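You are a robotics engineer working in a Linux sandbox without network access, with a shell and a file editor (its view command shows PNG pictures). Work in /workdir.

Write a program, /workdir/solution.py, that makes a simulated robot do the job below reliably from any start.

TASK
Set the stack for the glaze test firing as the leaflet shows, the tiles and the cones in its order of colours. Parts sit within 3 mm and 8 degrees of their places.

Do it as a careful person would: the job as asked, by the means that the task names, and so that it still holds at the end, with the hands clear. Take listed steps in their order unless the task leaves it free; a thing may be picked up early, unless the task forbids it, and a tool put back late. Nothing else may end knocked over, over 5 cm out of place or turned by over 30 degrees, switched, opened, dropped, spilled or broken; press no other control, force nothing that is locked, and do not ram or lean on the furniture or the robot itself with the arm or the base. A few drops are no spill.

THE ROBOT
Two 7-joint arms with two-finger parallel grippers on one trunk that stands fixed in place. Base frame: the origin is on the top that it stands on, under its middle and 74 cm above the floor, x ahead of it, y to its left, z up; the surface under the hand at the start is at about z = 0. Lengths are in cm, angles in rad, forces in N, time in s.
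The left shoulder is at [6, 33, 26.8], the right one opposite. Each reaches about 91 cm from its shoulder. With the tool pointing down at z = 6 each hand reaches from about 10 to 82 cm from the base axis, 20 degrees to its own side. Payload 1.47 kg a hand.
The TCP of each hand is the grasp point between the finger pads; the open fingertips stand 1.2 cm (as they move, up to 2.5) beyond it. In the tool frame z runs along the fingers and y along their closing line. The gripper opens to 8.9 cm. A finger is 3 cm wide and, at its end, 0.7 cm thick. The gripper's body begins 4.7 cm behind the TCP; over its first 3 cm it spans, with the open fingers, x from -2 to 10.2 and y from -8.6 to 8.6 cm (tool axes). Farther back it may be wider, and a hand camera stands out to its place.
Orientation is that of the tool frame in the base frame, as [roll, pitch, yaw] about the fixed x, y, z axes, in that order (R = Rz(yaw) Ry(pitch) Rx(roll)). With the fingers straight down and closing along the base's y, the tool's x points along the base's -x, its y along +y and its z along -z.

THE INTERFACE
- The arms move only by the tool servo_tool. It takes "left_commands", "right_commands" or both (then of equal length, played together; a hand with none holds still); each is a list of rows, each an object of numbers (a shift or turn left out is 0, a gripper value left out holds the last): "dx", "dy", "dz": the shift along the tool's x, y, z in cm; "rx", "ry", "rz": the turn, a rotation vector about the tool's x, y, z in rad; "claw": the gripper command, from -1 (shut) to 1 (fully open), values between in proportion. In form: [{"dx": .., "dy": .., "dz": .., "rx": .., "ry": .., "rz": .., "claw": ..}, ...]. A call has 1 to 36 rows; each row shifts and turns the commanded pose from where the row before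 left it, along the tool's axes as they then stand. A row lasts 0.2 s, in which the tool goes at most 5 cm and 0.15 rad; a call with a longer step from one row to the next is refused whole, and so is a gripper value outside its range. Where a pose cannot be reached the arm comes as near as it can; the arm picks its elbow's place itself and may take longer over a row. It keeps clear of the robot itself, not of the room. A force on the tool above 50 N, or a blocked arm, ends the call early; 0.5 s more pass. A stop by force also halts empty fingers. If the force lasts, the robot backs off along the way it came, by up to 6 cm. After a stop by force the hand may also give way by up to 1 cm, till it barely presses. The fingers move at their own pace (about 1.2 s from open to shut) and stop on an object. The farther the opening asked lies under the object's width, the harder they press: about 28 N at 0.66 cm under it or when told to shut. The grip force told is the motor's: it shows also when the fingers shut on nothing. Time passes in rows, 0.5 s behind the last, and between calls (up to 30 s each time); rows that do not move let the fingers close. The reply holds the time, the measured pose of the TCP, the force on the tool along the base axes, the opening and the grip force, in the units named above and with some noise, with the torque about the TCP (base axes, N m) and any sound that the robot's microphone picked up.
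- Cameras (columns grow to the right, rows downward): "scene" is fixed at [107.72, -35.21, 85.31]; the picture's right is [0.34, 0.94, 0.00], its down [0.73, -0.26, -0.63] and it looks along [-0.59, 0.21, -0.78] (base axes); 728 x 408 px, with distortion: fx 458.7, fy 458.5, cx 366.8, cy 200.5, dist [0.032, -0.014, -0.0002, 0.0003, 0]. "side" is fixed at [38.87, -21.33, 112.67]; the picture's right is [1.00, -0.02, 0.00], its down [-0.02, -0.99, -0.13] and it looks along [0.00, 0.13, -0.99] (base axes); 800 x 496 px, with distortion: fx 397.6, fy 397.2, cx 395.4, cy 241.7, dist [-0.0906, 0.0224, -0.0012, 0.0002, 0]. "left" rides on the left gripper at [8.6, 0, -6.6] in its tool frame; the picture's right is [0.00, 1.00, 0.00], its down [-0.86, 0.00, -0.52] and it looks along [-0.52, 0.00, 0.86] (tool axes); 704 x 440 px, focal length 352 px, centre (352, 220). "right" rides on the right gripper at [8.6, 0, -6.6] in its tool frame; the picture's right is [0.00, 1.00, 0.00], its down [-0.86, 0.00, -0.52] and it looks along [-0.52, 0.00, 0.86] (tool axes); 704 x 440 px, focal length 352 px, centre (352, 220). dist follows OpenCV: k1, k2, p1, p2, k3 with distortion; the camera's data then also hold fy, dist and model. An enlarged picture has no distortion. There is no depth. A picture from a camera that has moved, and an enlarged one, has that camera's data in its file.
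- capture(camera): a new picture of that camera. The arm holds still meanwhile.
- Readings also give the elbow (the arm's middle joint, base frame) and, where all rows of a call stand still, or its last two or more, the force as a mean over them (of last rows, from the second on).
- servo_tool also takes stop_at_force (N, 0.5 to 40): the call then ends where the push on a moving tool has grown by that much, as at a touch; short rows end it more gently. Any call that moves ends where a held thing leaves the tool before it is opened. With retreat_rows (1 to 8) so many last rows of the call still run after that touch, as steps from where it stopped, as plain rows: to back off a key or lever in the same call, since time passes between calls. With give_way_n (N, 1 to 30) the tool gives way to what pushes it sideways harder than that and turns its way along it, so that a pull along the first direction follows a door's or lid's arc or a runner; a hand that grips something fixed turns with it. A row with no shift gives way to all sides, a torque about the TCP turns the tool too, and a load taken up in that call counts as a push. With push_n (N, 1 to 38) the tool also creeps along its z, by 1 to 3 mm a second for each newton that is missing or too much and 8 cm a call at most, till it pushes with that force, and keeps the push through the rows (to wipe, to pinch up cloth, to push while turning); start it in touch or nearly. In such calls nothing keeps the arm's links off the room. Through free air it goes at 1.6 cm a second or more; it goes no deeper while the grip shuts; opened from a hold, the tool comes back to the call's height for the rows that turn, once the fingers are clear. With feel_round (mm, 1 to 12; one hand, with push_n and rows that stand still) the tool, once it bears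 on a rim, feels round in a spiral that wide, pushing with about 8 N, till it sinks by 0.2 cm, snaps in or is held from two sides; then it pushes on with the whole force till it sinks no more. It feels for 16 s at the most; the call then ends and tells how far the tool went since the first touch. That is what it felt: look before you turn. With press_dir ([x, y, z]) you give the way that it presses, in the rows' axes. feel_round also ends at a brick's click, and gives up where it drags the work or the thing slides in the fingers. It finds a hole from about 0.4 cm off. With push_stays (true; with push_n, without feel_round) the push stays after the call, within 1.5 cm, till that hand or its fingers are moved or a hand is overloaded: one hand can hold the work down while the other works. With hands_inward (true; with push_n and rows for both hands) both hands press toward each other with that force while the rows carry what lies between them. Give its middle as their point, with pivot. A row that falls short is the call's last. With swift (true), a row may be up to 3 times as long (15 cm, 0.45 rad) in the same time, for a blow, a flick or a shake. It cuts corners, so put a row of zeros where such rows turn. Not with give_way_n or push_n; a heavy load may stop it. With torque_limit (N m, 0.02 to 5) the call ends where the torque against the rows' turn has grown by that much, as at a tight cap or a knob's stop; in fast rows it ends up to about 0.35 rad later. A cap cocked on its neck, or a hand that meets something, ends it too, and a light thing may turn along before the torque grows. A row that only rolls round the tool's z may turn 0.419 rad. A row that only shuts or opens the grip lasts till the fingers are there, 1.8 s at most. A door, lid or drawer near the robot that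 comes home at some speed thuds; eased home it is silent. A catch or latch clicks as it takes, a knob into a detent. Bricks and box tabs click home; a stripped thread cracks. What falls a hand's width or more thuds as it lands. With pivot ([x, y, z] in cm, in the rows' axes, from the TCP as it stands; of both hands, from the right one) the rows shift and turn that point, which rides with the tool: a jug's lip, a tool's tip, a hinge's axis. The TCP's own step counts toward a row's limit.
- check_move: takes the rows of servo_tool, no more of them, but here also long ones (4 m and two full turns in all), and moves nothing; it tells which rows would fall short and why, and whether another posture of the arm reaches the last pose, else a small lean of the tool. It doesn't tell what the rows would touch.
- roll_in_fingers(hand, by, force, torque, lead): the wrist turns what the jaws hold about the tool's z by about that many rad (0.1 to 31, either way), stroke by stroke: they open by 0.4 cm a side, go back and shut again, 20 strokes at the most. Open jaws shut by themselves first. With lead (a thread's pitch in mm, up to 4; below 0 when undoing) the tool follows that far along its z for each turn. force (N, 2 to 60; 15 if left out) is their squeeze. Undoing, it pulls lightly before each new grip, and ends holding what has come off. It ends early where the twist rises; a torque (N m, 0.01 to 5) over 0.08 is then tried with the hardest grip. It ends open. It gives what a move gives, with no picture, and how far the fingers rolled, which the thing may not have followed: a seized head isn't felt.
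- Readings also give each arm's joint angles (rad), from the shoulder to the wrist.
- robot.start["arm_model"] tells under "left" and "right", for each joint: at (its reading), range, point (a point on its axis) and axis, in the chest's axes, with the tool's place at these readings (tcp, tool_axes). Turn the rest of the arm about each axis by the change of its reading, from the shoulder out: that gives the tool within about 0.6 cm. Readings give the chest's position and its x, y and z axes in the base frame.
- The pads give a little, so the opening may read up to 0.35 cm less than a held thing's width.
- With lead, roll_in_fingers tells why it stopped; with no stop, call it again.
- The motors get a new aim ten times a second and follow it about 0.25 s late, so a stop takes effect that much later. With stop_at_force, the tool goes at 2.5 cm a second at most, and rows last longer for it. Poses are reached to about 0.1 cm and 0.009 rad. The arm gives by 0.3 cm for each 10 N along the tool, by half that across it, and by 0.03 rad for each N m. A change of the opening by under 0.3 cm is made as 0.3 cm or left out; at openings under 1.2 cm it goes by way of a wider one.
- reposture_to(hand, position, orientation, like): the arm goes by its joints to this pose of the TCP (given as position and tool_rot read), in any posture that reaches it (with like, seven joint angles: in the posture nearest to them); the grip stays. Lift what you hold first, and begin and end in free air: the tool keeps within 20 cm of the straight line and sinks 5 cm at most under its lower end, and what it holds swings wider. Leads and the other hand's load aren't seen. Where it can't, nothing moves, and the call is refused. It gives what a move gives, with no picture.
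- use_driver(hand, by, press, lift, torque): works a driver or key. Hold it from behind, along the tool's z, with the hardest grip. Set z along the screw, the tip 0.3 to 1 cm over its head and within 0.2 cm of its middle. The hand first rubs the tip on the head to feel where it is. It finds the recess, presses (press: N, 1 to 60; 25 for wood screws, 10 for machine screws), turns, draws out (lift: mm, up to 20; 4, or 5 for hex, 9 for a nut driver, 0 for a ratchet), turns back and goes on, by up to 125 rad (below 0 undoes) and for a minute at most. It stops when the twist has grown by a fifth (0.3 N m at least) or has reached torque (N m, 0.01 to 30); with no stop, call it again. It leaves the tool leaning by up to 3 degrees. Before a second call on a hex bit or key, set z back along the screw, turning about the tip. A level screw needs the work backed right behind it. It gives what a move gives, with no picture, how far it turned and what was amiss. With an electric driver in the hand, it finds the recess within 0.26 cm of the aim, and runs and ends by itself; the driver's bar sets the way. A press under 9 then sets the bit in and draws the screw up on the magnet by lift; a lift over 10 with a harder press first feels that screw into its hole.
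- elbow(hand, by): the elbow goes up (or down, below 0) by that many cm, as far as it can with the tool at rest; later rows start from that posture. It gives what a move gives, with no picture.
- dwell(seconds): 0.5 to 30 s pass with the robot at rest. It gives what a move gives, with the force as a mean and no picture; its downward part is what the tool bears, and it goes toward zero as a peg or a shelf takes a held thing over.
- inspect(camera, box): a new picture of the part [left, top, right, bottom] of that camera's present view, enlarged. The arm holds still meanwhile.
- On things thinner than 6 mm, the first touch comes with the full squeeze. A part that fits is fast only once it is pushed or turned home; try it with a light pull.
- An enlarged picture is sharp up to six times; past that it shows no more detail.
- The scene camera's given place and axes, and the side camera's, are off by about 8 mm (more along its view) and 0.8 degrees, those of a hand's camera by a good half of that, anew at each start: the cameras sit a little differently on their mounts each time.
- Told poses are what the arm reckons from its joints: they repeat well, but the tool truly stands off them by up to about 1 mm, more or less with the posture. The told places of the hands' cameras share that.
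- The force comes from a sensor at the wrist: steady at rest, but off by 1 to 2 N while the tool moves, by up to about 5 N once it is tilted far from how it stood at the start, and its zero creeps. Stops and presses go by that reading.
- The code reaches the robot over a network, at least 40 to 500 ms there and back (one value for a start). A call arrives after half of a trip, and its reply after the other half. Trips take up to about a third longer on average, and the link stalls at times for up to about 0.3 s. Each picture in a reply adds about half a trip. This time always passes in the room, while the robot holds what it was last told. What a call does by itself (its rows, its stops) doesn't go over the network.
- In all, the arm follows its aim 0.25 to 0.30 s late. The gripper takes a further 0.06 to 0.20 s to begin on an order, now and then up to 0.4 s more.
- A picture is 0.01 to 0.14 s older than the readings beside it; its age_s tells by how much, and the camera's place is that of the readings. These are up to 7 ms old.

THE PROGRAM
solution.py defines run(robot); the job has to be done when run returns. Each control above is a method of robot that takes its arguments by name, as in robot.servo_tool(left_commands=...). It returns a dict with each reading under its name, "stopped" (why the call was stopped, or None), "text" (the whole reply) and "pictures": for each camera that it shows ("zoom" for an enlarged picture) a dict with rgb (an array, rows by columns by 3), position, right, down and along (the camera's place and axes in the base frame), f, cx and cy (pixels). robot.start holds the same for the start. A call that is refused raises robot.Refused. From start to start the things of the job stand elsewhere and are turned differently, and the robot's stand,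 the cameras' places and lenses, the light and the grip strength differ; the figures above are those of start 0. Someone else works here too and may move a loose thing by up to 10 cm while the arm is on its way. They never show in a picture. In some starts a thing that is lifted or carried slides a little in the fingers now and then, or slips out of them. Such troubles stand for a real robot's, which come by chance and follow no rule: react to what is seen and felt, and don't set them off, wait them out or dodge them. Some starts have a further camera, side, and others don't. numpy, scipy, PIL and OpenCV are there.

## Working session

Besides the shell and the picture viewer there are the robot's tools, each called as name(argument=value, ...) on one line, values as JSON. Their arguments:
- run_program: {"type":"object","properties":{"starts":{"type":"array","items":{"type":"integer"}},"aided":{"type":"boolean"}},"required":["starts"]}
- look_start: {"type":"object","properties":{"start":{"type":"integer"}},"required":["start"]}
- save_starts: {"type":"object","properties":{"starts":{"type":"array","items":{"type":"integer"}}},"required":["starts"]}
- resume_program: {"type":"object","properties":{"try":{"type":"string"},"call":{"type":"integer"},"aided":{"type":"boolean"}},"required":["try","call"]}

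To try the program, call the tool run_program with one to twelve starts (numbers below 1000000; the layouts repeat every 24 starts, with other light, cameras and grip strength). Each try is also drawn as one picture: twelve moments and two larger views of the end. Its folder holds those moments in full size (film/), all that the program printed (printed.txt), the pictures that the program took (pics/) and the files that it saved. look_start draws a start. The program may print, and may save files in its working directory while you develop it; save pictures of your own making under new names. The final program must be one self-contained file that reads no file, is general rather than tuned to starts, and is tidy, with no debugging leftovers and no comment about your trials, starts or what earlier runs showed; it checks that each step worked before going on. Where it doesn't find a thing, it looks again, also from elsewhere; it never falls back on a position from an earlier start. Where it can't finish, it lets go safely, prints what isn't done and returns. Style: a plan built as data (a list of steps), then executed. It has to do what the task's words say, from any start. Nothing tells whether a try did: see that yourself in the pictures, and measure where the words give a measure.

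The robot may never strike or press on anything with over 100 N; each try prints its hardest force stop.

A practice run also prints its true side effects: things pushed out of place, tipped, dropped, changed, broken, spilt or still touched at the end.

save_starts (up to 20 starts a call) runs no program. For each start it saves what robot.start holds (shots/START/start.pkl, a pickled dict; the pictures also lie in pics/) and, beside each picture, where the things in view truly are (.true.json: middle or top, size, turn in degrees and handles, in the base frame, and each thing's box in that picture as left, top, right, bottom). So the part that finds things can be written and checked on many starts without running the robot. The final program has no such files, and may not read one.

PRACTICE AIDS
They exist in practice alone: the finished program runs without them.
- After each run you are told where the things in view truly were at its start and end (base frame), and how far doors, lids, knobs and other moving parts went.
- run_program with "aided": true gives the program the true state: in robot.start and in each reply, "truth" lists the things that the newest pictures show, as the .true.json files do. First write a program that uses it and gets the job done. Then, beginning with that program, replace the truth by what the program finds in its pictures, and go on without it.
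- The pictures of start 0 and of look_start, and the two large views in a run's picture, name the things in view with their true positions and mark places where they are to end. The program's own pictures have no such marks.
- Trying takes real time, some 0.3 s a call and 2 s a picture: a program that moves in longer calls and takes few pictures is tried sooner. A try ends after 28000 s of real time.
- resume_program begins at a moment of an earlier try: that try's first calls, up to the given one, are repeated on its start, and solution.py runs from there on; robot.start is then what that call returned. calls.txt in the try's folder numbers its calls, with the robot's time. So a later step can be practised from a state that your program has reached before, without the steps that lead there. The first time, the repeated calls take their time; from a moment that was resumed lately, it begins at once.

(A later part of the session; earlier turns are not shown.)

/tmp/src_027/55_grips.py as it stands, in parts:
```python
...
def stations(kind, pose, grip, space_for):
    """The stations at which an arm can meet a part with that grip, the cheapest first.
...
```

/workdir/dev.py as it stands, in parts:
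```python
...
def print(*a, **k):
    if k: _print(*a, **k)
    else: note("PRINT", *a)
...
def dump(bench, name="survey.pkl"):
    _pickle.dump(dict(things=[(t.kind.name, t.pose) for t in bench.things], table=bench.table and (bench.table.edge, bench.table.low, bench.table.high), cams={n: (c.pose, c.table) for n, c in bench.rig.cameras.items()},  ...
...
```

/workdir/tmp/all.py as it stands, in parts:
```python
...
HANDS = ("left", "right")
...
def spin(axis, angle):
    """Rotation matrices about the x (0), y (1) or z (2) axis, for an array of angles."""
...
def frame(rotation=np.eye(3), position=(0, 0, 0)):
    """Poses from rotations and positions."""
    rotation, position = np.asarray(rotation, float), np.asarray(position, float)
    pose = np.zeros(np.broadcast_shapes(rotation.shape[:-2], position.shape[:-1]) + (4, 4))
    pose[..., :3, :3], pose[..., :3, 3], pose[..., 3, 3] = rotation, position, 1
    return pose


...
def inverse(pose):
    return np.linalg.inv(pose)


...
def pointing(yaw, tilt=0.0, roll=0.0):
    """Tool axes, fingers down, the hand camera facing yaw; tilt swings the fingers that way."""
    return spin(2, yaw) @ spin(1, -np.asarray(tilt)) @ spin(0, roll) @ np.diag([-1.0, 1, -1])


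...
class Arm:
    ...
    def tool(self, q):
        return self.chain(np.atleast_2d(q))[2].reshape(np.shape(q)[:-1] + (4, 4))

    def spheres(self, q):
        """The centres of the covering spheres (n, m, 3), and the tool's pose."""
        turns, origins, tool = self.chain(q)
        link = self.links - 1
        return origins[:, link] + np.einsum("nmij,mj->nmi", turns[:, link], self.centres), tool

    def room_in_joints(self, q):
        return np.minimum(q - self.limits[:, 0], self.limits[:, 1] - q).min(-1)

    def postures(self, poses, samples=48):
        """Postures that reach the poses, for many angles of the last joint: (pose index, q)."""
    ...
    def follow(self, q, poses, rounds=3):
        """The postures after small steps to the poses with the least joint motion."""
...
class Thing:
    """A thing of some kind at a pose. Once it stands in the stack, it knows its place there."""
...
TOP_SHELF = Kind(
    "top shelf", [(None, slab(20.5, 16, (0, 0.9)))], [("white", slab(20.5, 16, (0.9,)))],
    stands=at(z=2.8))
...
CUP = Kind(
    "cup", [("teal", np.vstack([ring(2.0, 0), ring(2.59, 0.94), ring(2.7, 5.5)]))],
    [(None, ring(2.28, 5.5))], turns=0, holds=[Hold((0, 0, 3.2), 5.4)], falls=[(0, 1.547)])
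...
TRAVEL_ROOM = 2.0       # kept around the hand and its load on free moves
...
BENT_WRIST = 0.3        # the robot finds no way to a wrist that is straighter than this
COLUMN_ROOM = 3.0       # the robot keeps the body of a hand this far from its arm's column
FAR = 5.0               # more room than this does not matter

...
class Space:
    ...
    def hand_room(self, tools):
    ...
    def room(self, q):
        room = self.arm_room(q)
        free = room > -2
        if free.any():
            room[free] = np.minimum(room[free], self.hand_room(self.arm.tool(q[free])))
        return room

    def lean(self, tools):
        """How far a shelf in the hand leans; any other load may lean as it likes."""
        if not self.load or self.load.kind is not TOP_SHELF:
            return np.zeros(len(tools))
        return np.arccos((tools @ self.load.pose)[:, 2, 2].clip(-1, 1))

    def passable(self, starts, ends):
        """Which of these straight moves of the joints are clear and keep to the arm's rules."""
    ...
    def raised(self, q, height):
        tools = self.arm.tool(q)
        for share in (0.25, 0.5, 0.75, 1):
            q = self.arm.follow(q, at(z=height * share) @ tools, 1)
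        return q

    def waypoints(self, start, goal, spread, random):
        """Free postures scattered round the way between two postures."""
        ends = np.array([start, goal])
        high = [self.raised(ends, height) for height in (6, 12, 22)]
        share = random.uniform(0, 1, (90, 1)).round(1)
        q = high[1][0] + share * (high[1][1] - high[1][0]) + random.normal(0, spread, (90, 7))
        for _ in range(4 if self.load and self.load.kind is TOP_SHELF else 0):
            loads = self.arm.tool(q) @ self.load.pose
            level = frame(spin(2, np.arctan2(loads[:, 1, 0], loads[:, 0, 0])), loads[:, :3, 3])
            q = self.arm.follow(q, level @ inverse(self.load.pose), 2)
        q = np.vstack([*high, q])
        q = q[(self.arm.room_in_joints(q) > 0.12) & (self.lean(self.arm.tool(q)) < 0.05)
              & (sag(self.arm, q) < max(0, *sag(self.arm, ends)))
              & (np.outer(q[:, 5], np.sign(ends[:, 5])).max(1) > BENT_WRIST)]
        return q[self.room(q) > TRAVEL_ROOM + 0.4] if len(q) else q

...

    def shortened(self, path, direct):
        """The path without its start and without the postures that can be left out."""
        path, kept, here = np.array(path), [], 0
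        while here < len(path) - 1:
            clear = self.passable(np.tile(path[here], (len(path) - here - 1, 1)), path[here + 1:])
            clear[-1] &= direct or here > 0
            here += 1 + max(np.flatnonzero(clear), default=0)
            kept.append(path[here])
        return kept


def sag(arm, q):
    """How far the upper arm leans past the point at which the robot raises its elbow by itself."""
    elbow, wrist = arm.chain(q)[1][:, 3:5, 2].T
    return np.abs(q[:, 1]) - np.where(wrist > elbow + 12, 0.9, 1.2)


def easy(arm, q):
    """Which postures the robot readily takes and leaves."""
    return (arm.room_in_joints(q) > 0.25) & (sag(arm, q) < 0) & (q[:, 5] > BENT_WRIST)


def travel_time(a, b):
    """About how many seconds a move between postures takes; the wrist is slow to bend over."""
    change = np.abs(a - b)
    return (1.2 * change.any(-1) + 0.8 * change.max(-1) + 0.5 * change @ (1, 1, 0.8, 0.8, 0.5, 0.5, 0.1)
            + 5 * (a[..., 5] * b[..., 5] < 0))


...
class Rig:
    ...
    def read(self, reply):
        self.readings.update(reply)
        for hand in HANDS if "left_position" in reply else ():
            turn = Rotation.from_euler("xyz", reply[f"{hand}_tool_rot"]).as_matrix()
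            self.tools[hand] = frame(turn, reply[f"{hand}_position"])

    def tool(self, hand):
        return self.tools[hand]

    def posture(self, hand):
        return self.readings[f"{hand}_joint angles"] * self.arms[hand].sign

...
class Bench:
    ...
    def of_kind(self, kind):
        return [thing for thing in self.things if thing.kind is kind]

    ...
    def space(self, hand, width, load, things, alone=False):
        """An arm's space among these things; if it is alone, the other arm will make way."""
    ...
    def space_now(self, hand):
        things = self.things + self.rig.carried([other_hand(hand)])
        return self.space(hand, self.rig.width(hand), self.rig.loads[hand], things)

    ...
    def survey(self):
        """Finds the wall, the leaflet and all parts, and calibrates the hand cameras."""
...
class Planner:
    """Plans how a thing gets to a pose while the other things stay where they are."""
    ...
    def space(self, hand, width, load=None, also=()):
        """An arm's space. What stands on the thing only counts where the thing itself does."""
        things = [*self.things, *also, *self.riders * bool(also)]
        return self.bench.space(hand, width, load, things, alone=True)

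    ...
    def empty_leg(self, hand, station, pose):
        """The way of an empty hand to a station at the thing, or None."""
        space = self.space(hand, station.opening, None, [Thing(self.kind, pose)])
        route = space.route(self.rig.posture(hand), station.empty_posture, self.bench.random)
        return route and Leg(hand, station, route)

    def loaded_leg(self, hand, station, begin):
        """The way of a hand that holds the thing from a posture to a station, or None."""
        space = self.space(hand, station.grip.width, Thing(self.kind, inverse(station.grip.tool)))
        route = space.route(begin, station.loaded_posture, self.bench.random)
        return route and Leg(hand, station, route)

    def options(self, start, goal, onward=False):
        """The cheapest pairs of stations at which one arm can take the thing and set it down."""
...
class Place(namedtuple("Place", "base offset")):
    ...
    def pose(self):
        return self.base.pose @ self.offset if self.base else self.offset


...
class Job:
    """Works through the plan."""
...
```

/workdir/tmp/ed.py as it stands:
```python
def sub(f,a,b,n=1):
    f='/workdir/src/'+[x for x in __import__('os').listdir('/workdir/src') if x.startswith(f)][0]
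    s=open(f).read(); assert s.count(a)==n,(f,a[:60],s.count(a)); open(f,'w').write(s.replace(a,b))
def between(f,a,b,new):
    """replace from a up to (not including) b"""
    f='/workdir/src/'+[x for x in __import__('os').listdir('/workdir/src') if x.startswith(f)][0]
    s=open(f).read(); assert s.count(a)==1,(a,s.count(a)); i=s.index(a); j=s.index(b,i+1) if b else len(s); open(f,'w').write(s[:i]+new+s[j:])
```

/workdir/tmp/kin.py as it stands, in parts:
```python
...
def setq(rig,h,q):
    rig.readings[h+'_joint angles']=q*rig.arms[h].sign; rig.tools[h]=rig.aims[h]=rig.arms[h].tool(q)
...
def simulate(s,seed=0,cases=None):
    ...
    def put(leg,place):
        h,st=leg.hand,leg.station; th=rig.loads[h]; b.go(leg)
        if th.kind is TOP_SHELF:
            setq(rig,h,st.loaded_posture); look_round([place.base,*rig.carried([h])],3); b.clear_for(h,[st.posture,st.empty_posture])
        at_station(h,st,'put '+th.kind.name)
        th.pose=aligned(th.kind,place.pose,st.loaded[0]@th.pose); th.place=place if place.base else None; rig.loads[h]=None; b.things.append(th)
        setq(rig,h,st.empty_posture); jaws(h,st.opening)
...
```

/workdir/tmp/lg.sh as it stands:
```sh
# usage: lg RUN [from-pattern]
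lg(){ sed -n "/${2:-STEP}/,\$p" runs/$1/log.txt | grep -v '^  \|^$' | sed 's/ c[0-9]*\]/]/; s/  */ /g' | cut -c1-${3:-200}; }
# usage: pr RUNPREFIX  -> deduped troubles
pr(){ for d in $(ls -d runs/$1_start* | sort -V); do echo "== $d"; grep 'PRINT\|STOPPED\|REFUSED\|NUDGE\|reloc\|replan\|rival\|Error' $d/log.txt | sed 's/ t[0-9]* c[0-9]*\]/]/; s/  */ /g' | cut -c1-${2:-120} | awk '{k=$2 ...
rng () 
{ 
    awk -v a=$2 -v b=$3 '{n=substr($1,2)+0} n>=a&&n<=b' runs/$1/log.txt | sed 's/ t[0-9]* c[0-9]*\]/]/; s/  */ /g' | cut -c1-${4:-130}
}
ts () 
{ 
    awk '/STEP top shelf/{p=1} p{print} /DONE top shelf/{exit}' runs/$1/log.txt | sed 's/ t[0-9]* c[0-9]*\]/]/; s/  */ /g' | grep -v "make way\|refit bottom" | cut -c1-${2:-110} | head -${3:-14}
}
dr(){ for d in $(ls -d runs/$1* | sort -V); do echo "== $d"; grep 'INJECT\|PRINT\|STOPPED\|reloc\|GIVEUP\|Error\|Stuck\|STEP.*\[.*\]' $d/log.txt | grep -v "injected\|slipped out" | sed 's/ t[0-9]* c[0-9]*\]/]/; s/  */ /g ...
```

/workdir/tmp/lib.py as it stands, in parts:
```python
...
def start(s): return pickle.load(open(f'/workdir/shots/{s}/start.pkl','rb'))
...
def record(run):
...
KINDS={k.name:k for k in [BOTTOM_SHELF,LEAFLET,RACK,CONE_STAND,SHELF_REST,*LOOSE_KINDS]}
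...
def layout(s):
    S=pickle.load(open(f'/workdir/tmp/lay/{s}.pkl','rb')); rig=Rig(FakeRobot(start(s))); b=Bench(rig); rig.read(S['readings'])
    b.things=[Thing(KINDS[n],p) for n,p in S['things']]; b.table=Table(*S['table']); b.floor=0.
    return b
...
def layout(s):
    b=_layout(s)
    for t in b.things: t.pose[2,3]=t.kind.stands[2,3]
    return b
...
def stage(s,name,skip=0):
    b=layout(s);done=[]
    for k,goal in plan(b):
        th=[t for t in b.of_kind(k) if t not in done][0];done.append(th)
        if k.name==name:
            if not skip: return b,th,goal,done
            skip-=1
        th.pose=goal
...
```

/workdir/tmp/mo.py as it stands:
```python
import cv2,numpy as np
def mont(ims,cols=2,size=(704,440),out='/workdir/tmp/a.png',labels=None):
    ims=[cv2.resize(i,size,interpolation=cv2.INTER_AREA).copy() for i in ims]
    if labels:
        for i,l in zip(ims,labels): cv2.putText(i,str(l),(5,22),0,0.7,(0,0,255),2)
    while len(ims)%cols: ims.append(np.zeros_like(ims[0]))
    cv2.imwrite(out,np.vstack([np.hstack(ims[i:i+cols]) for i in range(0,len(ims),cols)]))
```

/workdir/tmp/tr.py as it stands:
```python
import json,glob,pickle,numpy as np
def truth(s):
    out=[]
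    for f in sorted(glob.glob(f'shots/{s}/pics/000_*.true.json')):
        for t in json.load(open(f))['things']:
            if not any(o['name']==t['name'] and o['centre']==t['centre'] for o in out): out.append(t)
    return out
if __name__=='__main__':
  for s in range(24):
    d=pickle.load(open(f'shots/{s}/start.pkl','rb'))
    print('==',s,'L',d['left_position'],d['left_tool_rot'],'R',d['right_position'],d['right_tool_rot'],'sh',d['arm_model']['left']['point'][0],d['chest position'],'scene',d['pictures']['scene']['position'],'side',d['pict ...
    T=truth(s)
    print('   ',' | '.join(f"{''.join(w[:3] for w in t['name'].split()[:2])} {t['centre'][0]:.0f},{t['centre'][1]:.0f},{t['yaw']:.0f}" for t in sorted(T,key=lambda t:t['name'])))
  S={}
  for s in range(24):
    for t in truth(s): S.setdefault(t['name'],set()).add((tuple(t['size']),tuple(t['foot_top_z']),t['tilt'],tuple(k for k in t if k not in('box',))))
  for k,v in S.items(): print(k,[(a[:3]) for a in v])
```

```bash
kill -- -$(cat /tmp/bash_jobs.1000/12300c9622fa/pid); cd /workdir/tmp; cat > t78.py <<'E'
from lib import *
import os
for s in (1,11,13):
    b=layout(s); print(s,b.of_kind(CUP)[0].pose[:3,3], b.of_kind(CUP)[0].pose[2,2])
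best={}
for d in sorted(glob.glob('/workdir/runs/02[5-7]_start*')):
    if os.path.exists(d+'/survey.pkl'): best[int(d.split('start')[1])%24]=d
print(sorted(best))
for s in (1,11,13):
    S=pickle.load(open(best[s]+'/survey.pkl','rb')); print(s,best[s],[p[:3,3] for n,p in S['things'] if n=='cup'])
print(pickle.load(open('/workdir/tmp/lay/1.pkl','rb')).keys())
E
python t78.py; ls /workdir/runs | tail -40 | tr '\n' ' '
```

```text
1 [25.208 27.342  0.   ] 1.0
11 [30.805 60.615  0.   ] 1.0
13 [ 20.478 -16.472   0.   ] 1.0
[0, 1, 2, 3, 4, 5, 6, 7, 8, 9, 10, 11, 12, 13, 14, 15, 16, 17, 18, 19, 20, 21, 22, 23]
1 /workdir/runs/025_start49 [array([25.161, 27.223,  0.   ])]
11 /workdir/runs/025_start59 [array([30.853, 60.61 ,  0.   ])]
13 /workdir/runs/027_start61 [array([ 20.278, -16.486,   0.   ])]
dict_keys(['things', 'table', 'readings'])
024_start26 024_start28 024_start33 024_start41 025_start48 025_start49 025_start50 025_start51 025_start52 025_start53 025_start54 025_start55 025_start57 025_start58 025_start59 025_start60 026_start56 026_start61 026_start62 026_start63 026_start64 026_start65 026_start66 026_start67 026_start68 026_start69 026_start70 026_start71 027_start61 027_start62 027_start69 027_start74 027_start75 027_start79 027_start80 027_start86 027_start89 027_start90 027_start91 027_start95 
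```

```bash
cd /workdir/tmp; cat > t79.py <<'E'
from lib import *
for s in (1,11,13):
    b,th,goal,done=stage(s,'cup')
    P=Planner(b,th); t=time.time()
    for g in P.grips:
        print(s,round(g.cost),g.askew,[(len(P.stations(th.pose,h,g)),len(P.stations(goal,h,g._replace(askew=0)))) for h in HANDS])
    o=P.options(th.pose,goal); print(len(o),goal[:3,3],time.time()-t)
E
python t79.py; . ./lg.sh; cd ..; for r in 025_start49 025_start59 027_start61; do grep -A3 "STEP cup" runs/$r/log.txt | grep "STEP\|put" ; done; sed -n 1,94p src/55_grips.py
```

```text
1 0 0 [(150, 150), (0, 150)]
1 2 0 [(150, 150), (0, 150)]
1 2 0 [(150, 150), (67, 150)]
1 3 0 [(150, 150), (11, 150)]
1 3 0 [(150, 150), (67, 150)]
1 6 0 [(150, 150), (44, 150)]
1 6 0 [(150, 150), (37, 150)]
1 9 0 [(150, 117), (10, 150)]
1 12 0 [(136, 64), (0, 150)]
1 23 0 [(150, 150), (66, 150)]
1 23 0 [(150, 150), (49, 150)]
1 26 0 [(150, 150), (13, 150)]
1 26 0 [(150, 150), (17, 150)]
15 [35.767 -1.227 10.3  ] 4.549752712249756
11 0 0 [(150, 150), (0, 150)]
11 2 0 [(150, 150), (0, 150)]
11 2 0 [(150, 150), (0, 150)]
11 3 0 [(150, 150), (0, 150)]
11 3 0 [(150, 150), (0, 150)]
11 6 0 [(150, 150), (0, 150)]
11 6 0 [(150, 150), (0, 150)]
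11 9 0 [(150, 105), (0, 150)]
11 12 0 [(122, 34), (0, 150)]
11 23 0 [(150, 150), (0, 150)]
11 23 0 [(150, 150), (0, 150)]
11 26 0 [(150, 150), (0, 150)]
11 26 0 [(150, 150), (0, 150)]
15 [37.734  7.998 10.3  ] 4.375768423080444
13 0 0 [(0, 150), (150, 150)]
13 2 0 [(35, 150), (150, 150)]
13 2 0 [(114, 150), (150, 150)]
13 3 0 [(150, 150), (150, 150)]
13 3 0 [(150, 150), (150, 150)]
13 6 0 [(150, 150), (150, 150)]
13 6 0 [(150, 150), (150, 150)]
13 9 0 [(34, 115), (150, 150)]
13 12 0 [(4, 33), (134, 150)]
13 23 0 [(150, 150), (150, 150)]
13 23 0 [(150, 150), (150, 150)]
13 26 0 [(148, 150), (150, 150)]
13 26 0 [(129, 150), (150, 150)]
25 [42.94   5.811 10.3  ] 4.444115877151489
[415 t891 c168] STEP cup right 7 direct
[386 t795 c154] STEP cup left 2 direct
[442 t807 c115] STEP cup left 5 direct
# ------------------------------------------------------------------- grips and approaches

PLAY = 1.4              # the jaws open this much wider than the part
STAND_OFF = 7.0         # a look from close by is taken this far back along the fingers
SHELF_LEAN = 0.44       # a low shelf is raised to this lean before it leaves its rest
# How far the jaws are tilted to get under a low shelf, how far they then reach over its
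# edge, and the cost of that.
WEDGES = [(0.72, 2.7, 0), (0.84, 2.5, 2), (0.96, 2.25, 8)]

# tool is the tool's pose in the part's axes while the part is carried. Jaws that come askew
# turn the part by up to that angle as they shut, so it has to be set down and taken anew.
Grip = namedtuple("Grip", "tool width cost wedge bite askew", defaults=[0, 0, 0])
# A way of meeting a part at a pose. grip is the grip, turned by one of the part's symmetries;
# empty and loaded are the tool's poses from the part outward; the postures are those at the
# part and at the ends of these ways.
Station = namedtuple("Station", "cost grip empty loaded opening posture empty_posture loaded_posture")


def shelf_grips():
    """Grips on the top shelf's edges: square ones that start as a wedge, and level ones."""
    for side, half, offsets in ((0, 10.25, (0, 2.6, 5.2)), (np.pi / 2, 8, (0, 2.3, 4.5, 7))):
        offsets = {sign * offset for offset in offsets for sign in (1, -1)}
        styles = [(0, *wedge) for wedge in WEDGES]
        styles += [(skew, 0, 3.4, 3 * abs(skew)) for skew in (-0.7, 0, 0.7)]
        for offset, roll, (skew, wedge, bite, cost) in itertools.product(
                offsets, (np.pi / 2, -np.pi / 2), styles):
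            axes = pointing(side + skew - roll, 0, roll)
            edge = spin(2, side) @ (-half, offset, 0.45)
            tool = frame(axes, edge + axes[:, 2] * (bite - fingertip_reach(0.9)))
            yield Grip(tool, 0.9, cost + 0.7 * abs(offset), wedge, bite)


@functools.cache
def grips_of(kind):
    """The ways to hold a part, the plainest first.

    Tilted jaws take it with the pads' lower corners, or with the upper ones so as to stay short of it.
    """
    grips = list(shelf_grips()) if kind is TOP_SHELF else []
    for hold, tilt in itertools.product(kind.holds, np.radians(np.arange(-75, 46, 15))):
        for yaw in (0, np.pi) if kind.turns in (1, 3) else (0,):
            axes = pointing(yaw, tilt)
            pad = (0.8 * np.sign(tilt), 0, fingertip_reach(hold.width) - (0.8 if tilt else 1.0))
            cost = hold.cost + 5 * abs(tilt) + 3 * tilt ** 2
            grips.append(Grip(frame(axes, hold.point - axes @ pad), hold.width, cost))
            if kind in (SETTER, PLAQUE):
                turns = (-0.6, 0.6) * bool(not hold.cost and 0.4 < abs(tilt) < 0.8)
            else:
                turns = (-0.35, 0.35) * bool(kind.turns == 3 and tilt < -0.9)
            grips += [grips[-1]._replace(cost=cost + 60, askew=turn) for turn in turns]
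            if not kind.turns and 0.4 < abs(tilt) < 0.8:
                short = hold.point - axes @ np.multiply(pad, (-1, 1, 1))
                grips.append(Grip(frame(axes, short), hold.width, cost + 20))
    return sorted(grips, key=lambda grip: grip.cost)


def fallen_grips(thing):
    """Grips across and along a part that lies on its side. Those near its top end can stand it up.

    A cone's sloping faces tend to slip out of the pads; these hold it well where they reach below it.
    """
    kind, pose, grips = thing.kind, thing.pose, []
    heading = np.arctan2(pose[1, 2], pose[0, 2])
    side = np.array([-np.sin(heading), np.cos(heading), 0]) @ pose[:3, :3]
    depth, top = (kind.corners @ np.cross(side, (0, 0, 1))).max() - 0.18, kind.patches[0][1][:, 2].max()
    across, ends = np.ptp(kind.corners @ side), [(np.pi / 2, kind.height)]
    bites = [(1.1, 1.1, 0), (1.05, depth, 30)] if kind.turns == 3 else [(across, depth, 0)]
    styles = [(0, width, below, lean, max(top - 1.1, 0.45 + 3 * np.cos(lean)), cost)
              for width, below, cost in bites for lean in np.radians((45, 35, 25, 15))]
    styles += [(turn, width, depth, lean, kind.middle[2], 5 + 5 * abs(lean) + 5 * turn)
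               for turn, width in ends + [(0, across)] * (kind.turns != 3)
               for lean in np.radians((0, -20, 20, -40, 40))]
    for (turn, width, below, lean, height, cost), way in itertools.product(styles, (1, -1)):
        inset = min(below / (abs(np.sin(lean)) + np.cos(lean)), 0.9)
        axes = pointing(heading + turn + (way > 0) * np.pi, way * lean)
        pad = (np.sign(way * lean) * (1.6 - inset), 0, fingertip_reach(width) - inset)
        tool = frame(axes, (pose @ at(z=height))[:3, 3] - axes @ pad)
        grips += [Grip(inverse(pose) @ tool, width, cost)] * bool(height < kind.height + 0.15)
    return sorted(grips, key=lambda grip: grip.cost)


def rise_of(kind):
    """How far a part is lifted straight up, to be clear of where it sits."""
    return 2.5 if kind is not TOP_SHELF else 1.5


def lies_low(kind, pose):
    """Whether this is a shelf that lies too low for a level hand."""
    return kind is TOP_SHELF and pose[2, 3] < 6


def ways(kind, pose, grip):
    """The tool's poses from a part outward, empty and loaded, and the opening to come with."""
    tool = pose @ at(yaw=grip.askew) @ grip.tool
```

```bash
cd /workdir/tmp; export OMP_NUM_THREADS=1 OPENBLAS_NUM_THREADS=1; cat > t79.py <<'E'
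from kin import *
def itw(self,thing,goal):
    b=self.bench; P=Planner(b,thing)
    print('cup',thing.pose[:3,3],goal[:3,3],{h:(b.rig.posture(h).round(1),b.rig.tool(h)[:3,3].round()) for h in HANDS},b.rig.loads)
    o=P.options(thing.pose,goal); print(len(o))
    for _,h,src,tg in o[:6]:
        sp=P.space(h,src.opening,None,[Thing(P.kind,thing.pose)])
        print(h,src.empty_posture.round(1),bool(P.loaded_leg(h,tg,src.loaded_posture)),bool(P.empty_leg(h,src,thing.pose)),sp.room(b.rig.posture(h)[None]),sp.room(src.empty_posture[None]))
    for t in b.things: print(t.kind.name,t.pose[:3,3],end='; ')
    sys.exit()
Job.in_the_way=itw
simulate(int(sys.argv[1]))
E
(python t79.py 11 > k1.txt & python t79.py 1 > k2.txt; wait); cat k1.txt k2.txt
```

```text
cup [30.805 60.615  0.   ] [35.322 10.679 10.3  ] {'left': (array([-0.7, -1.1,  0.3,  2.7,  0.1,  1. , -0.2]), array([34., 22., 34.])), 'right': (array([-0.5,  1.2,  1.8,  1.7, -0.7,  1.5, -0.6]), array([41.,  5., 30.]))} {'left': None, 'right': None}
0
leaflet [52.014  3.545  0.   ]; bottom shelf [35.322 10.679  0.   ]; cup [30.805 60.615  0.   ]; tile rack [43.835 36.393  0.   ]; shelf rest [ 39.507 -17.306   0.   ]; cone stand [ 23.01  -25.063   0.   ]; setter [35.129 10.728  1.6  ]; blue tile [33.915  5.981  2.2  ]; green tile [35.129 10.728  2.2  ]; red tile [36.342 15.476  2.2  ]; prop [41.329  9.144  1.6  ]; prop [31.371 20.255  1.6  ]; prop [27.26   4.172  1.6  ]; extension [41.329  9.144  6.6  ]; extension [31.371 20.255  6.6  ]; extension [27.26   4.172  6.6  ]; top shelf [35.322 10.679  9.4  ]; plaque [35.322 10.679 10.3  ]; yellow cone [32.155 11.21  10.8  ]; pink cone [35.255 10.417 10.8  ]; grey cone [38.356  9.625 10.8  ]; cup [25.208 27.342  0.   ] [33.056  1.149 10.3  ] {'left': (array([-0.7,  0.3,  1.2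,  1.6, -0.7,  1.7, -1. ]), array([55., 39., 31.])), 'right': (array([ 2.6, -0.4, -1.2,  1.8, -0.8,  1.6,  1. ]), array([33.,  6., 37.]))} {'left': None, 'right': None}
0
leaflet [54.45  2.43  0.  ]; bottom shelf [33.056  1.149  0.   ]; cup [25.208 27.342  0.   ]; tile rack [44.433 24.202  0.   ]; shelf rest [ 39.165 -27.997   0.   ]; cone stand [ 23.022 -35.484   0.   ]; setter [32.858  1.176  1.6  ]; blue tile [33.501  6.033  2.2  ]; green tile [32.858  1.176  2.2  ]; red tile [32.214 -3.682  2.2  ]; prop [39.202  0.335  1.6  ]; prop [27.999 10.192  1.6  ]; prop [25.82  -6.265  1.6  ]; extension [39.202  0.335  6.6  ]; extension [27.999 10.192  6.6  ]; extension [25.82  -6.265  6.6  ]; top shelf [33.056  1.149  9.4  ]; plaque [33.056  1.149 10.3  ]; yellow cone [29.848  1.302 10.8  ]; pink cone [33.02   0.882 10.8  ]; grey cone [36.193  0.462 10.8  ]; 
```

```bash
cd /workdir/tmp; sed -i 's/th.pose=aligned(th.kind,place.pose,st.loaded\[0\]@th.pose)/th.pose=place.pose/' kin.py; cat > mklay.py <<'E'
from lib import *
import os
# layout 22 from a later survey
d='026_start70'; S=pickle.load(open(f'/workdir/runs/{d}/survey.pkl','rb')); L=pickle.load(open('/workdir/tmp/lay/21.pkl','rb'))
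rd={}
for n,name,k,r in record(d):
    if not isinstance(r,str) and n<=30: rd.update({a:v for a,v in r.items() if a in L['readings'] and a!='pictures'})
pickle.dump(dict(things=S['things'],table=S['table'],readings=rd),open('/workdir/tmp/lay/22.pkl','wb')); print(list(rd))
E
python mklay.py; export OMP_NUM_THREADS=1 OPENBLAS_NUM_THREADS=1; (KEEP=1 timeout 900 python kin.py 1 2 3 4 5 6 7 8 9 10 > k1.txt 2>&1 & KEEP=1 timeout 900 python kin.py 11 13 15 16 17 18 20 21 22 > k2.txt 2>&1; wait); cat k1.txt k2.txt | cut -c1-300
```

```text
['stopped', 'text', 't', 'left_position', 'left_tool_rot', 'left_contact_force', 'left_wrist_torque', 'left_width', 'left_finger_force', 'left_joint angles', 'left_elbow', 'right_position', 'right_tool_rot', 'right_contact_force', 'right_wrist_torque', 'right_width', 'right_finger_force', 'right_joint angles', 'right_elbow', 'chest position', 'chest axes', 'arm_model', "right joints allow a turn about the tool's z of", 'taken']
1 0 cpu 55 way 3 moves 83 t 218 []
2 0 cpu 62 way 2 moves 85 t 223 ['handover']
3 0 cpu 55 way 2 moves 93 t 226 ['handover']
4 0 cpu 46 way 1 moves 78 t 196 []
5 0 cpu 50 way 3 moves 81 t 205 []
6 0 cpu 51 way 3 moves 93 t 226 []
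7 0 cpu 64 way 3 moves 91 t 228 ['handover']
8 0 cpu 47 way 4 moves 100 t 271 ['pick blue tile gap 2.1', 'swing gap -0.6', 'pick prop gap -0.6', 'swing gap -0.6', 'swing gap -2.7', 'swing gap -2.7', 'put pink cone gap 3.8']
9 0 cpu 68 way 4 moves 91 t 233 ['pick red tile gap 3.7', 'swing gap -0.4', 'pick extension gap -0.4', 'swing gap -0.5', 'swing gap -0.5']
10 0 cpu 51 way 7 moves 90 t 240 ['swing gap -1.0', 'pick extension gap -2.3', 'swing gap -1.0', 'swing gap 1.0', 'put extension gap 1.0', 'swing gap -6.3', 'pick extension gap -6.3', 'swing gap -6.3']
11 0 cpu 51 way 4 moves 74 t 191 []
13 0 cpu 69 way 5 moves 106 t 265 ['pick green tile gap 3.5', 'put prop gap 3.0', 'handover']
15 0 cpu 45 way 1 moves 71 t 194 ['handover']
16 0 cpu 47 way 2 moves 83 t 208 []
17 0 cpu 45 way 2 moves 79 t 209 ['handover']
18 0 cpu 49 way 4 moves 89 t 239 ['pick extension gap 3.1', '0 of 2 views of top shelf', 'handover']
20 0 cpu 42 way 2 moves 83 t 210 []
21 0 cpu 88 way 3 moves 109 t 254 ['1 of 2 views of top shelf', 'handover', 'handover']
22 0 cpu 45 way 2 moves 72 t 196 []
```

```bash
cd /workdir/tmp; cat ed.py; cat > e80.py <<'E'
from ed import *
between('50','    def waypoints(self','    def shortened(self','''    def usable(self, q, ends):
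        """Those of some postures that have room, and are no harder to take than those at the ends."""
        q = q[(self.arm.room_in_joints(q) > 0.12) & (self.lean(self.arm.tool(q)) < 0.05)
              & (sag(self.arm, q) < max(0, *sag(self.arm, ends)))
              & (np.outer(q[:, 5], np.sign(ends[:, 5])).max(1) > BENT_WRIST)]
        return q[self.room(q) > TRAVEL_ROOM + 0.4] if len(q) else q

    def waypoints(self, start, goal, spread, random):
        """Free postures scattered round the way between two postures."""
        ends = np.array([start, goal])
        high = [self.raised(ends, height) for height in (6, 12, 22)]
        share = random.uniform(0, 1, (90, 1)).round(1)
        q = high[1][0] + share * (high[1][1] - high[1][0]) + random.normal(0, spread, (90, 7))
        for _ in range(4 if self.load and self.load.kind is TOP_SHELF else 0):
            loads = self.arm.tool(q) @ self.load.pose
            level = frame(spin(2, np.arctan2(loads[:, 1, 0], loads[:, 0, 0])), loads[:, :3, 3])
            q = self.arm.follow(q, level @ inverse(self.load.pose), 2)
        return self.usable(np.vstack([*high, q]), ends)

    def grow(self, tree, samples):
        """Adds to a tree of (cost, path) the postures that a clear move reaches from a near tip."""
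        if len(samples):
            costs, tips = ends_of(tree)
            prices = travel_time(samples[:, None], tips)
            parents = (prices + 0.2 * costs).argmin(1)
            for n in np.flatnonzero(self.passable(tips[parents], samples)):
                cost, path = tree[parents[n]]
                tree.append((cost + prices[n, parents[n]], path + [samples[n]]))

    def route(self, start, goal, random, direct=True):
        """Postures that lead from start to goal by clear moves, or None."""
        if direct and self.passable(start[None], goal[None])[0]:
            return [goal]
        if self.load and start[5] * goal[5] < 0:
            return None
        trees = [[(0.0, [start])], [(0.0, [goal])]]
        tried = {(0, 0)}
        for spread in (0.15, 0.3, 0.45, 0.6, 0.8, 0.5, 1.0, 0.7, 1.2):
            samples = self.waypoints(start, goal, spread, random)
            for tree in trees:
                self.grow(tree, samples)
            (out, a), (back, b) = map(ends_of, trees)
            joins = travel_time(a[:, None], b)
            ranking = np.argsort(joins * 2 + out[:, None] + back, axis=None)
            pairs = (divmod(int(n), len(b)) for n in ranking)
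            pairs = list(itertools.islice((pair for pair in pairs if pair not in tried), 80))
            tried.update(pairs)
            i, j = np.reshape(pairs, (-1, 2)).T.astype(int)
            joined = self.passable(a[i], b[j]) if pairs else np.zeros(0, bool)
            if joined.any():
                best = np.where(joined, joins[i, j] + out[i] + back[j], np.inf).argmin()
                return self.shortened(trees[0][i[best]][1] + trees[1][j[best]][1][::-1], direct)
        return None

    def retreat(self, start, points, random):
        """Postures that lead the arm by clear moves well away from some points, or as far as it gets."""
        tree, points, ends = [(0.0, [start])], cKDTree(points), start[None]

        def rate(q):
            """How far the arm is from the points, and the merit of that."""
            centres, tools = self.arm.spheres(q)
            far = points.query(centres[:, self.arm.links > 2], distance_upper_bound=40)[0].clip(max=40)
            least = far.min(1)
            return least, (2 * least.clip(max=WELL_AWAY) + least.clip(max=26) + far.clip(max=26).mean(1)
                           - 6 * tools[:, 2, 2] - 1.5 * travel_time(q, start))

        for n in range(15):
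            tips = ends_of(tree)[1]
            least, merits = rate(tips)
            if least[merits.argmax()] > WELL_AWAY and n not in (1, 2):
                break
            centres = tips[np.argsort(-merits)[random.integers(min(len(tips), 2 * n + 1), size=600)]]
            q = centres + random.normal(0, 1, centres.shape) * random.uniform(0.2, 0.9, (600, 1))
            q = np.vstack([q[np.argsort(-rate(q)[1])[:150]], self.raised(ends, 6), self.raised(ends, 12)])
            self.grow(tree, self.usable(q, ends)[-40:])
        return self.shortened(tree[rate(ends_of(tree)[1])[1].argmax()][1], True)

''')
sub('50','''def sag(arm, q):''','''def ends_of(tree):
    """The costs and the last postures of a tree's paths."""
    return np.array([cost for cost, _ in tree]), np.array([path[-1] for _, path in tree])


def sag(arm, q):''')
sub('50','''FAR = 5.0 ''','''WELL_AWAY = 20.0        # an arm that makes way takes the middles of its links this far off
FAR = 5.0 ''')
E
python e80.py; cat > t80.py <<'E'
from lib import *
from kin import setq
def cases(s):
    b=layout(s)
    for c in pickle.load(open(f'/workdir/tmp/lay/cases{s}.pkl','rb')):
        b.things=[Thing(KINDS[n],p) for n,p in c['things']]
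        for h in HANDS: setq(b.rig,h,c['q'][h]); b.rig.readings[h+'_width']=c['w'][h]
        yield b,c
for s in map(int,sys.argv[1:]):
    out=[];T=0;M=0;N=0
    for b,c in cases(s):
        h=c['hand']; arm=b.rig.arms[h]; now=b.rig.posture(h); tree=cKDTree(c['points'])
        ap=lambda q: tree.query(arm.spheres(q[None])[0][0,arm.links>2])[0].min()
        if ap(now)>20: continue
        sp=b.space_now(h); t=time.time(); r=sp.retreat(now,c['points'],b.random); T+=time.time()-t
        end=r[-1] if r else now; N+=1; M+=sum(1.2+np.abs(x-y).max()/.85 for x,y in zip([now]+r,r))
        back=sp.route(end,now,b.random)
        out.append(f"{ap(now):.0f}>{ap(end):.0f}/{len(r)}"+('' if back else 'X'))
    print(s,f'cpu {T/N:.1f} move {M/N:.1f}',' '.join(out),flush=True)
E
export OMP_NUM_THREADS=1 OPENBLAS_NUM_THREADS=1; (python t80.py 8 9 10 > k1.txt 2>&1 & python t80.py 13 19 23 > k2.txt 2>&1; wait); cat k1.txt k2.txt
```

```text
def sub(f,a,b,n=1):
    f='/workdir/src/'+[x for x in __import__('os').listdir('/workdir/src') if x.startswith(f)][0]
    s=open(f).read(); assert s.count(a)==n,(f,a[:60],s.count(a)); open(f,'w').write(s.replace(a,b))
def between(f,a,b,new):
    """replace from a up to (not including) b"""
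    f='/workdir/src/'+[x for x in __import__('os').listdir('/workdir/src') if x.startswith(f)][0]
    s=open(f).read(); assert s.count(a)==1,(a,s.count(a)); i=s.index(a); j=s.index(b,i+1) if b else len(s); open(f,'w').write(s[:i]+new+s[j:])
8 cpu 0.4 move 1.5 1>26/1 1>18/1 13>13/0 16>22/1 20>20/0 20>20/0 5>41/2 2>25/1 9>25/1 1>1/0 12>12/0 1>26/1 2>29/1 13>24/1 3>6/1 16>26/1 14>27/1 18>44/1 2>20/1 7>22/1 2>29/1 17>21/1 17>17/0
9 cpu 0.3 move 1.7 9>45/1 2>22/1 17>20/1 12>22/1 13>22/1 14>14/0 12>12/0 4>25/1 17>26/1 4>27/1 2>26/1 14>21/1 3>26/1 11>26/1 7>7/0 7>7/0 7>43/1 18>26/1 1>41/1 11>30/1 20>27/1 2>46/2
10 cpu 0.3 move 1.7 12>23/1 16>17/1 16>22/1 17>21/1 17>23/1 18>22/1 18>20/1 9>26/1 20>24/1 12>21/1 18>24/1 2>39/1 18>25/1 18>27/1 1>13/1 2>18/1 2>2/0 2>24/1 19>33/1 17>33/1 5>30/1 6>26/1
13 cpu 0.3 move 2.0 15>20/1 17>23/1 4>43/2 12>50/1 1>20/1 14>21/1 1>41/1 2>28/1 15>27/1 19>38/1 19>28/1 10>28/1 19>25/1 20>26/1 19>31/1 13>13/0 18>23/1 14>15/1 8>41/1 1>44/1 14>29/1 13>27/1 3>24/1 17>23/1 20>26/1
19 cpu 0.4 move 0.9 2>2/1 10>10/0 12>12/0 14>14/0 11>16/1 17>17/0 18>23/1 15>27/1 6>20/1 13>13/0 12>12/0 10>10/0 9>9/0 9>9/0 9>9/0 12>24/1 1>21/1 14>23/1 10>37/1 16>41/1 19>19/0 2>26/1
23 cpu 0.4 move 2.0 14>30/1 8>34/1 6>26/1 19>30/1 11>37/1 1>1/0 1>17/1 7>25/1 9>33/1 10>25/1 15>27/1 19>25/1 5>46/1
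```

```bash
cd /workdir/tmp; cat > t81.py <<'E'
from lib import *
from kin import setq
exec(open('t80.py').read().split('for s in map')[0])
for s,ks in ((8,(2,9,10)),(19,(0,1,2,12)),(23,(5,)),(10,(16,))):
    k=-1
    for b,c in cases(s):
        h=c['hand']; arm=b.rig.arms[h]; now=b.rig.posture(h); tree=cKDTree(c['points'])
        ap=lambda q: tree.query(arm.spheres(q)[0][:,arm.links>2])[0]
        if ap(now[None]).min()>20: continue
        k+=1
        if k not in ks: continue
        sp=b.space_now(h); r=b.random
        Q=r.uniform(arm.limits[:,0].clip(-3.1),arm.limits[:,1].clip(max=3.1),(6000,7)); Q[:,6]=now[6]; Q=Q[ap(Q).min(1)>ap(now[None]).min()+3]; Q=sp.usable(Q[:1500],now[None]); A=ap(Q).min(1)
        near=sp.usable(now+r.normal(0,.4,(200,7)),now[None]); ok=sp.passable(np.tile(now,(len(near),1)),near)
        print(s,k,h,now.round(1),arm.tool(now)[:3,3].round(),'room',sp.room(now[None]).round(1),'link',arm.links[arm.links>2][ap(now[None]).argmin()],'ap',ap(now[None]).min().round(),'sh',tree.query(arm.shoulder)[0].round(),'better',len(Q),np.sort(A)[-3:].round(),'near',len(near),ok.sum(),ap(near[ok]).min(1).max().round() if ok.any() else '')
        if len(Q): print('     ',Q[A.argmax()].round(1),arm.tool(Q[A.argmax()])[:3,3].round())
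E
python t81.py
```

```text
Traceback (most recent call last):
  File "/workdir/tmp/t81.py", line 15, in <module>
    print(s,k,h,now.round(1),arm.tool(now)[:3,3].round(),'room',sp.room(now[None]).round(1),'link',arm.links[arm.links>2][ap(now[None]).argmin()],'ap',ap(now[None]).min().round(),'sh',tree.query(arm.shoulder)[0].round(),'better',len(Q),np.sort(A)[-3:].round(),'near',len(near),ok.sum(),ap(near[ok]).min(1).max().round() if ok.any() else '')
                                                                                                                                                                                        ^^^^^^^^^^^^^^^^^^^^^^^^^^^^^^^^^
AttributeError: 'float' object has no attribute 'round'
```

```bash
cd /workdir/tmp; sed -i "s/tree.query(arm.shoulder)\[0\].round()/round(tree.query(arm.shoulder)[0])/" t81.py; python t81.py
```

```text
8 2 left [-0.4  0.7  0.7  0.9 -0.4  1.9  0.3] [64. 33. 32.] room [-0.6] link 3 ap 13.0 sh 25 better 2 [16. 44.] near 1 1 16.0
      [ 0.2 -0.8 -2.8  0.4  2.6  1.1  0.3] [-56.   5.  82.]
8 9 left [ 0.3 -0.7 -0.2  2.6 -0.9  1.1 -1.6] [42. 21. 31.] room [2.6] link 7 ap 1.0 sh 28 better 9 [15. 22. 32.] near 19 18 10.0
      [ 1.8  0.   2.2  2.9 -2.3  2.6 -1.6] [-23.  20.  46.]
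8 10 left [ 0.3 -0.7 -0.2  2.3  0.   2.   0.3] [22. 36. 32.] room [2.] link 7 ap 12.0 sh 28 better 1 [36.] near 0 0 
      [ 1.8 -0.   1.7  2.  -2.9  1.4  0.3] [-52.  21.  66.]
19 0 left [-0.1  0.6 -0.7  1.6 -2.8 -1.1  1. ] [45. 11. 17.] room [2.6] link 5 ap 2.0 sh 24 better 2 [5. 7.] near 27 25 11.0
      [-0.3  1.   0.2  0.8  0.7 -1.2  1. ] [66. -2. 58.]
19 1 left [-0.5  0.8  0.8  0.7 -1.1  2.2 -1. ] [58. 13. 38.] room [2.6] link 7 ap 10.0 sh 25 better 3 [13. 13. 16.] near 11 8 18.0
      [-0.4  0.7  0.6  0.8 -2.8  0.5 -1. ] [87. 19. 60.]
19 2 left [-0.4  0.7  0.7  0.9 -0.4  1.9  0.3] [64. 33. 32.] room [2.6] link 3 ap 12.0 sh 24 better 1 [28.] near 6 3 12.0
      [ 1.8 -0.   1.7  2.  -2.9  1.4  0.3] [-52.  21.  66.]
19 12 left [-0.2  0.4 -0.3  1.3  0.8  1.4  1.6] [69. 21. 37.] room [2.6] link 7 ap 9.0 sh 24 better 2 [14. 42.] near 19 16 14.0
      [-0.1 -0.7 -2.2  1.3  1.2  2.4  1.6] [-16.  -0.  54.]
23 5 left [ 0.1  0.5 -1.3  2.   0.6  0.8  0. ] [ 27. -18.  19.] room [2.6] link 4 ap 1.0 sh 24 better 30 [45. 45. 46.] near 40 38 12.0
      [ 0.  -0.8 -2.5  0.3  2.6  2.1  0. ] [-30.  29.  84.]
10 16 left [-0.2 -0.8 -0.8  2.5 -0.1  1.5  1. ] [20. 17. 23.] room [-1.7] link 7 ap 2.0 sh 26 better 6 [18. 19. 37.] near 5 0 
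      [ 0.2 -0.8 -2.8  0.4  2.6  1.1  1. ] [-56.   5.  82.]
```

```bash
cd /workdir/tmp; cat > e81.py <<'E'
from ed import *
between('50','    def retreat(self','    def shortened(self','''    def resting_postures(self, random, count=500):
        """Easy postures with the hand at random free places round the arm."""
        draw = random.uniform
        places = self.arm.shoulder + draw((-30, -40, -5), (80, 40, 40), (count, 3))
        tools = frame(pointing(draw(-np.pi, np.pi, count), draw(0, 1.4, count)), places)
        q = self.arm.postures(tools[self.hand_room(tools) > TRAVEL_ROOM + 0.5], 10)[1]
        return q[easy(self.arm, q)]

    def retreat(self, start, points, random):
        """Postures that lead the arm by clear moves well away from some points, or as far as it gets."""
        tree, points, ends = [(0.0, [start])], cKDTree(points), start[None]

        def rate(q):
            """How far the arm is from the points, and the merit of that."""
            centres, tools = self.arm.spheres(q)
            far = points.query(centres[:, self.arm.links > 2])[0]
            least = far.min(1)
            return least, (3 * least.clip(max=WELL_AWAY) + least.clip(max=26) + far.clip(max=26).mean(1)
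                           - 4 * tools[:, 2, 2] - 1.5 * travel_time(q, start))

        self.grow(tree, self.usable(np.vstack([self.raised(ends, z) for z in (6, 12)]), ends))
        for n in range(16):
            tips = ends_of(tree)[1]
            least, merits = rate(tips)
            if least[merits.argmax()] > WELL_AWAY - n / 4 and n != 1:
                break
            aims = self.resting_postures(random)
            near = tips[travel_time(aims[:, None], tips).argmin(1)]
            best = tips[np.argsort(-merits)[random.integers(min(len(tips), 3 * n + 3), size=200)]]
            q = np.vstack([aims, near + (aims - near) * random.uniform(0.15, 0.7, (len(aims), 1)),
                           best + random.normal(0, 1, best.shape) * random.uniform(0.1, 0.6, (200, 1))])
            q = self.usable(q, np.vstack([ends, aims[:1]]))
            self.grow(tree, q[np.argsort(random.normal(0, 5 * n, len(q)) - rate(q)[1])[:80]])
        return self.shortened(tree[rate(ends_of(tree)[1])[1].argmax()][1], True)

''')
E
python e81.py; export OMP_NUM_THREADS=1 OPENBLAS_NUM_THREADS=1; (python t80.py 8 9 10 > k1.txt 2>&1 & python t80.py 13 19 23 > k2.txt 2>&1; wait); cat k1.txt k2.txt
```

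```text
8 cpu 0.7 move 2.0 1>27/1 1>20/1 13>20/1 16>21/1 20>20/0 20>20/0 5>28/1 2>23/2 9>27/1 1>20/2 12>18/1 1>27/1 2>25/1 13>20/1 3>17/2 16>23/1 14>28/1 18>27/1 2>22/1 7>21/1 2>24/1 17>21/1 17>22/1
9 cpu 0.7 move 2.2 9>28/1 2>20/1 17>23/1 12>21/1 13>24/1 14>20/1 12>20/2 4>26/2 17>26/1 4>29/1 2>27/1 14>19/1 3>31/1 11>27/1 7>21/2 7>18/1 7>34/1 18>24/1 1>27/1 11>28/1 20>26/1 2>29/1
10 cpu 0.8 move 2.1 12>23/1 16>22/1 16>24/1 17>24/1 17>24/1 18>21/1 18>21/1 9>20/1 20>23/1 12>20/3 18>21/1 2>33/1 18>25/1 18>28/1 1>18/1 2>19/1 2>8/2X 2>20/2 19>27/1 17>27/1 5>24/1 6>27/1
13 cpu 0.7 move 1.9 15>22/1 17>21/1 4>31/1 12>32/1 1>19/1 14>20/1 1>31/1 2>27/1 15>31/1 19>34/1 19>23/1 10>25/1 19>26/1 20>26/1 19>21/1 13>20/1 18>21/1 14>23/1 8>26/1 1>31/1 14>32/1 13>29/1 3>38/1 17>28/1 20>22/1
19 cpu 0.8 move 2.7 2>21/1 10>19/1 12>19/1 14>18/2X 11>18/1 17>20/1 18>21/1 15>28/1 6>22/1 13>19/1 12>20/1 10>19/1 9>19/1 9>16/1 9>19/1 12>26/1 1>22/1 14>23/1 10>29/1 16>21/1 19>23/1 2>42/1
23 cpu 0.8 move 2.5 14>35/1 8>27/1 6>26/1 19>20/1 11>26/1 1>29/3X 1>18/1 7>29/2 9>27/1 10>25/1 15>29/1 19>29/1 5>33/1
```

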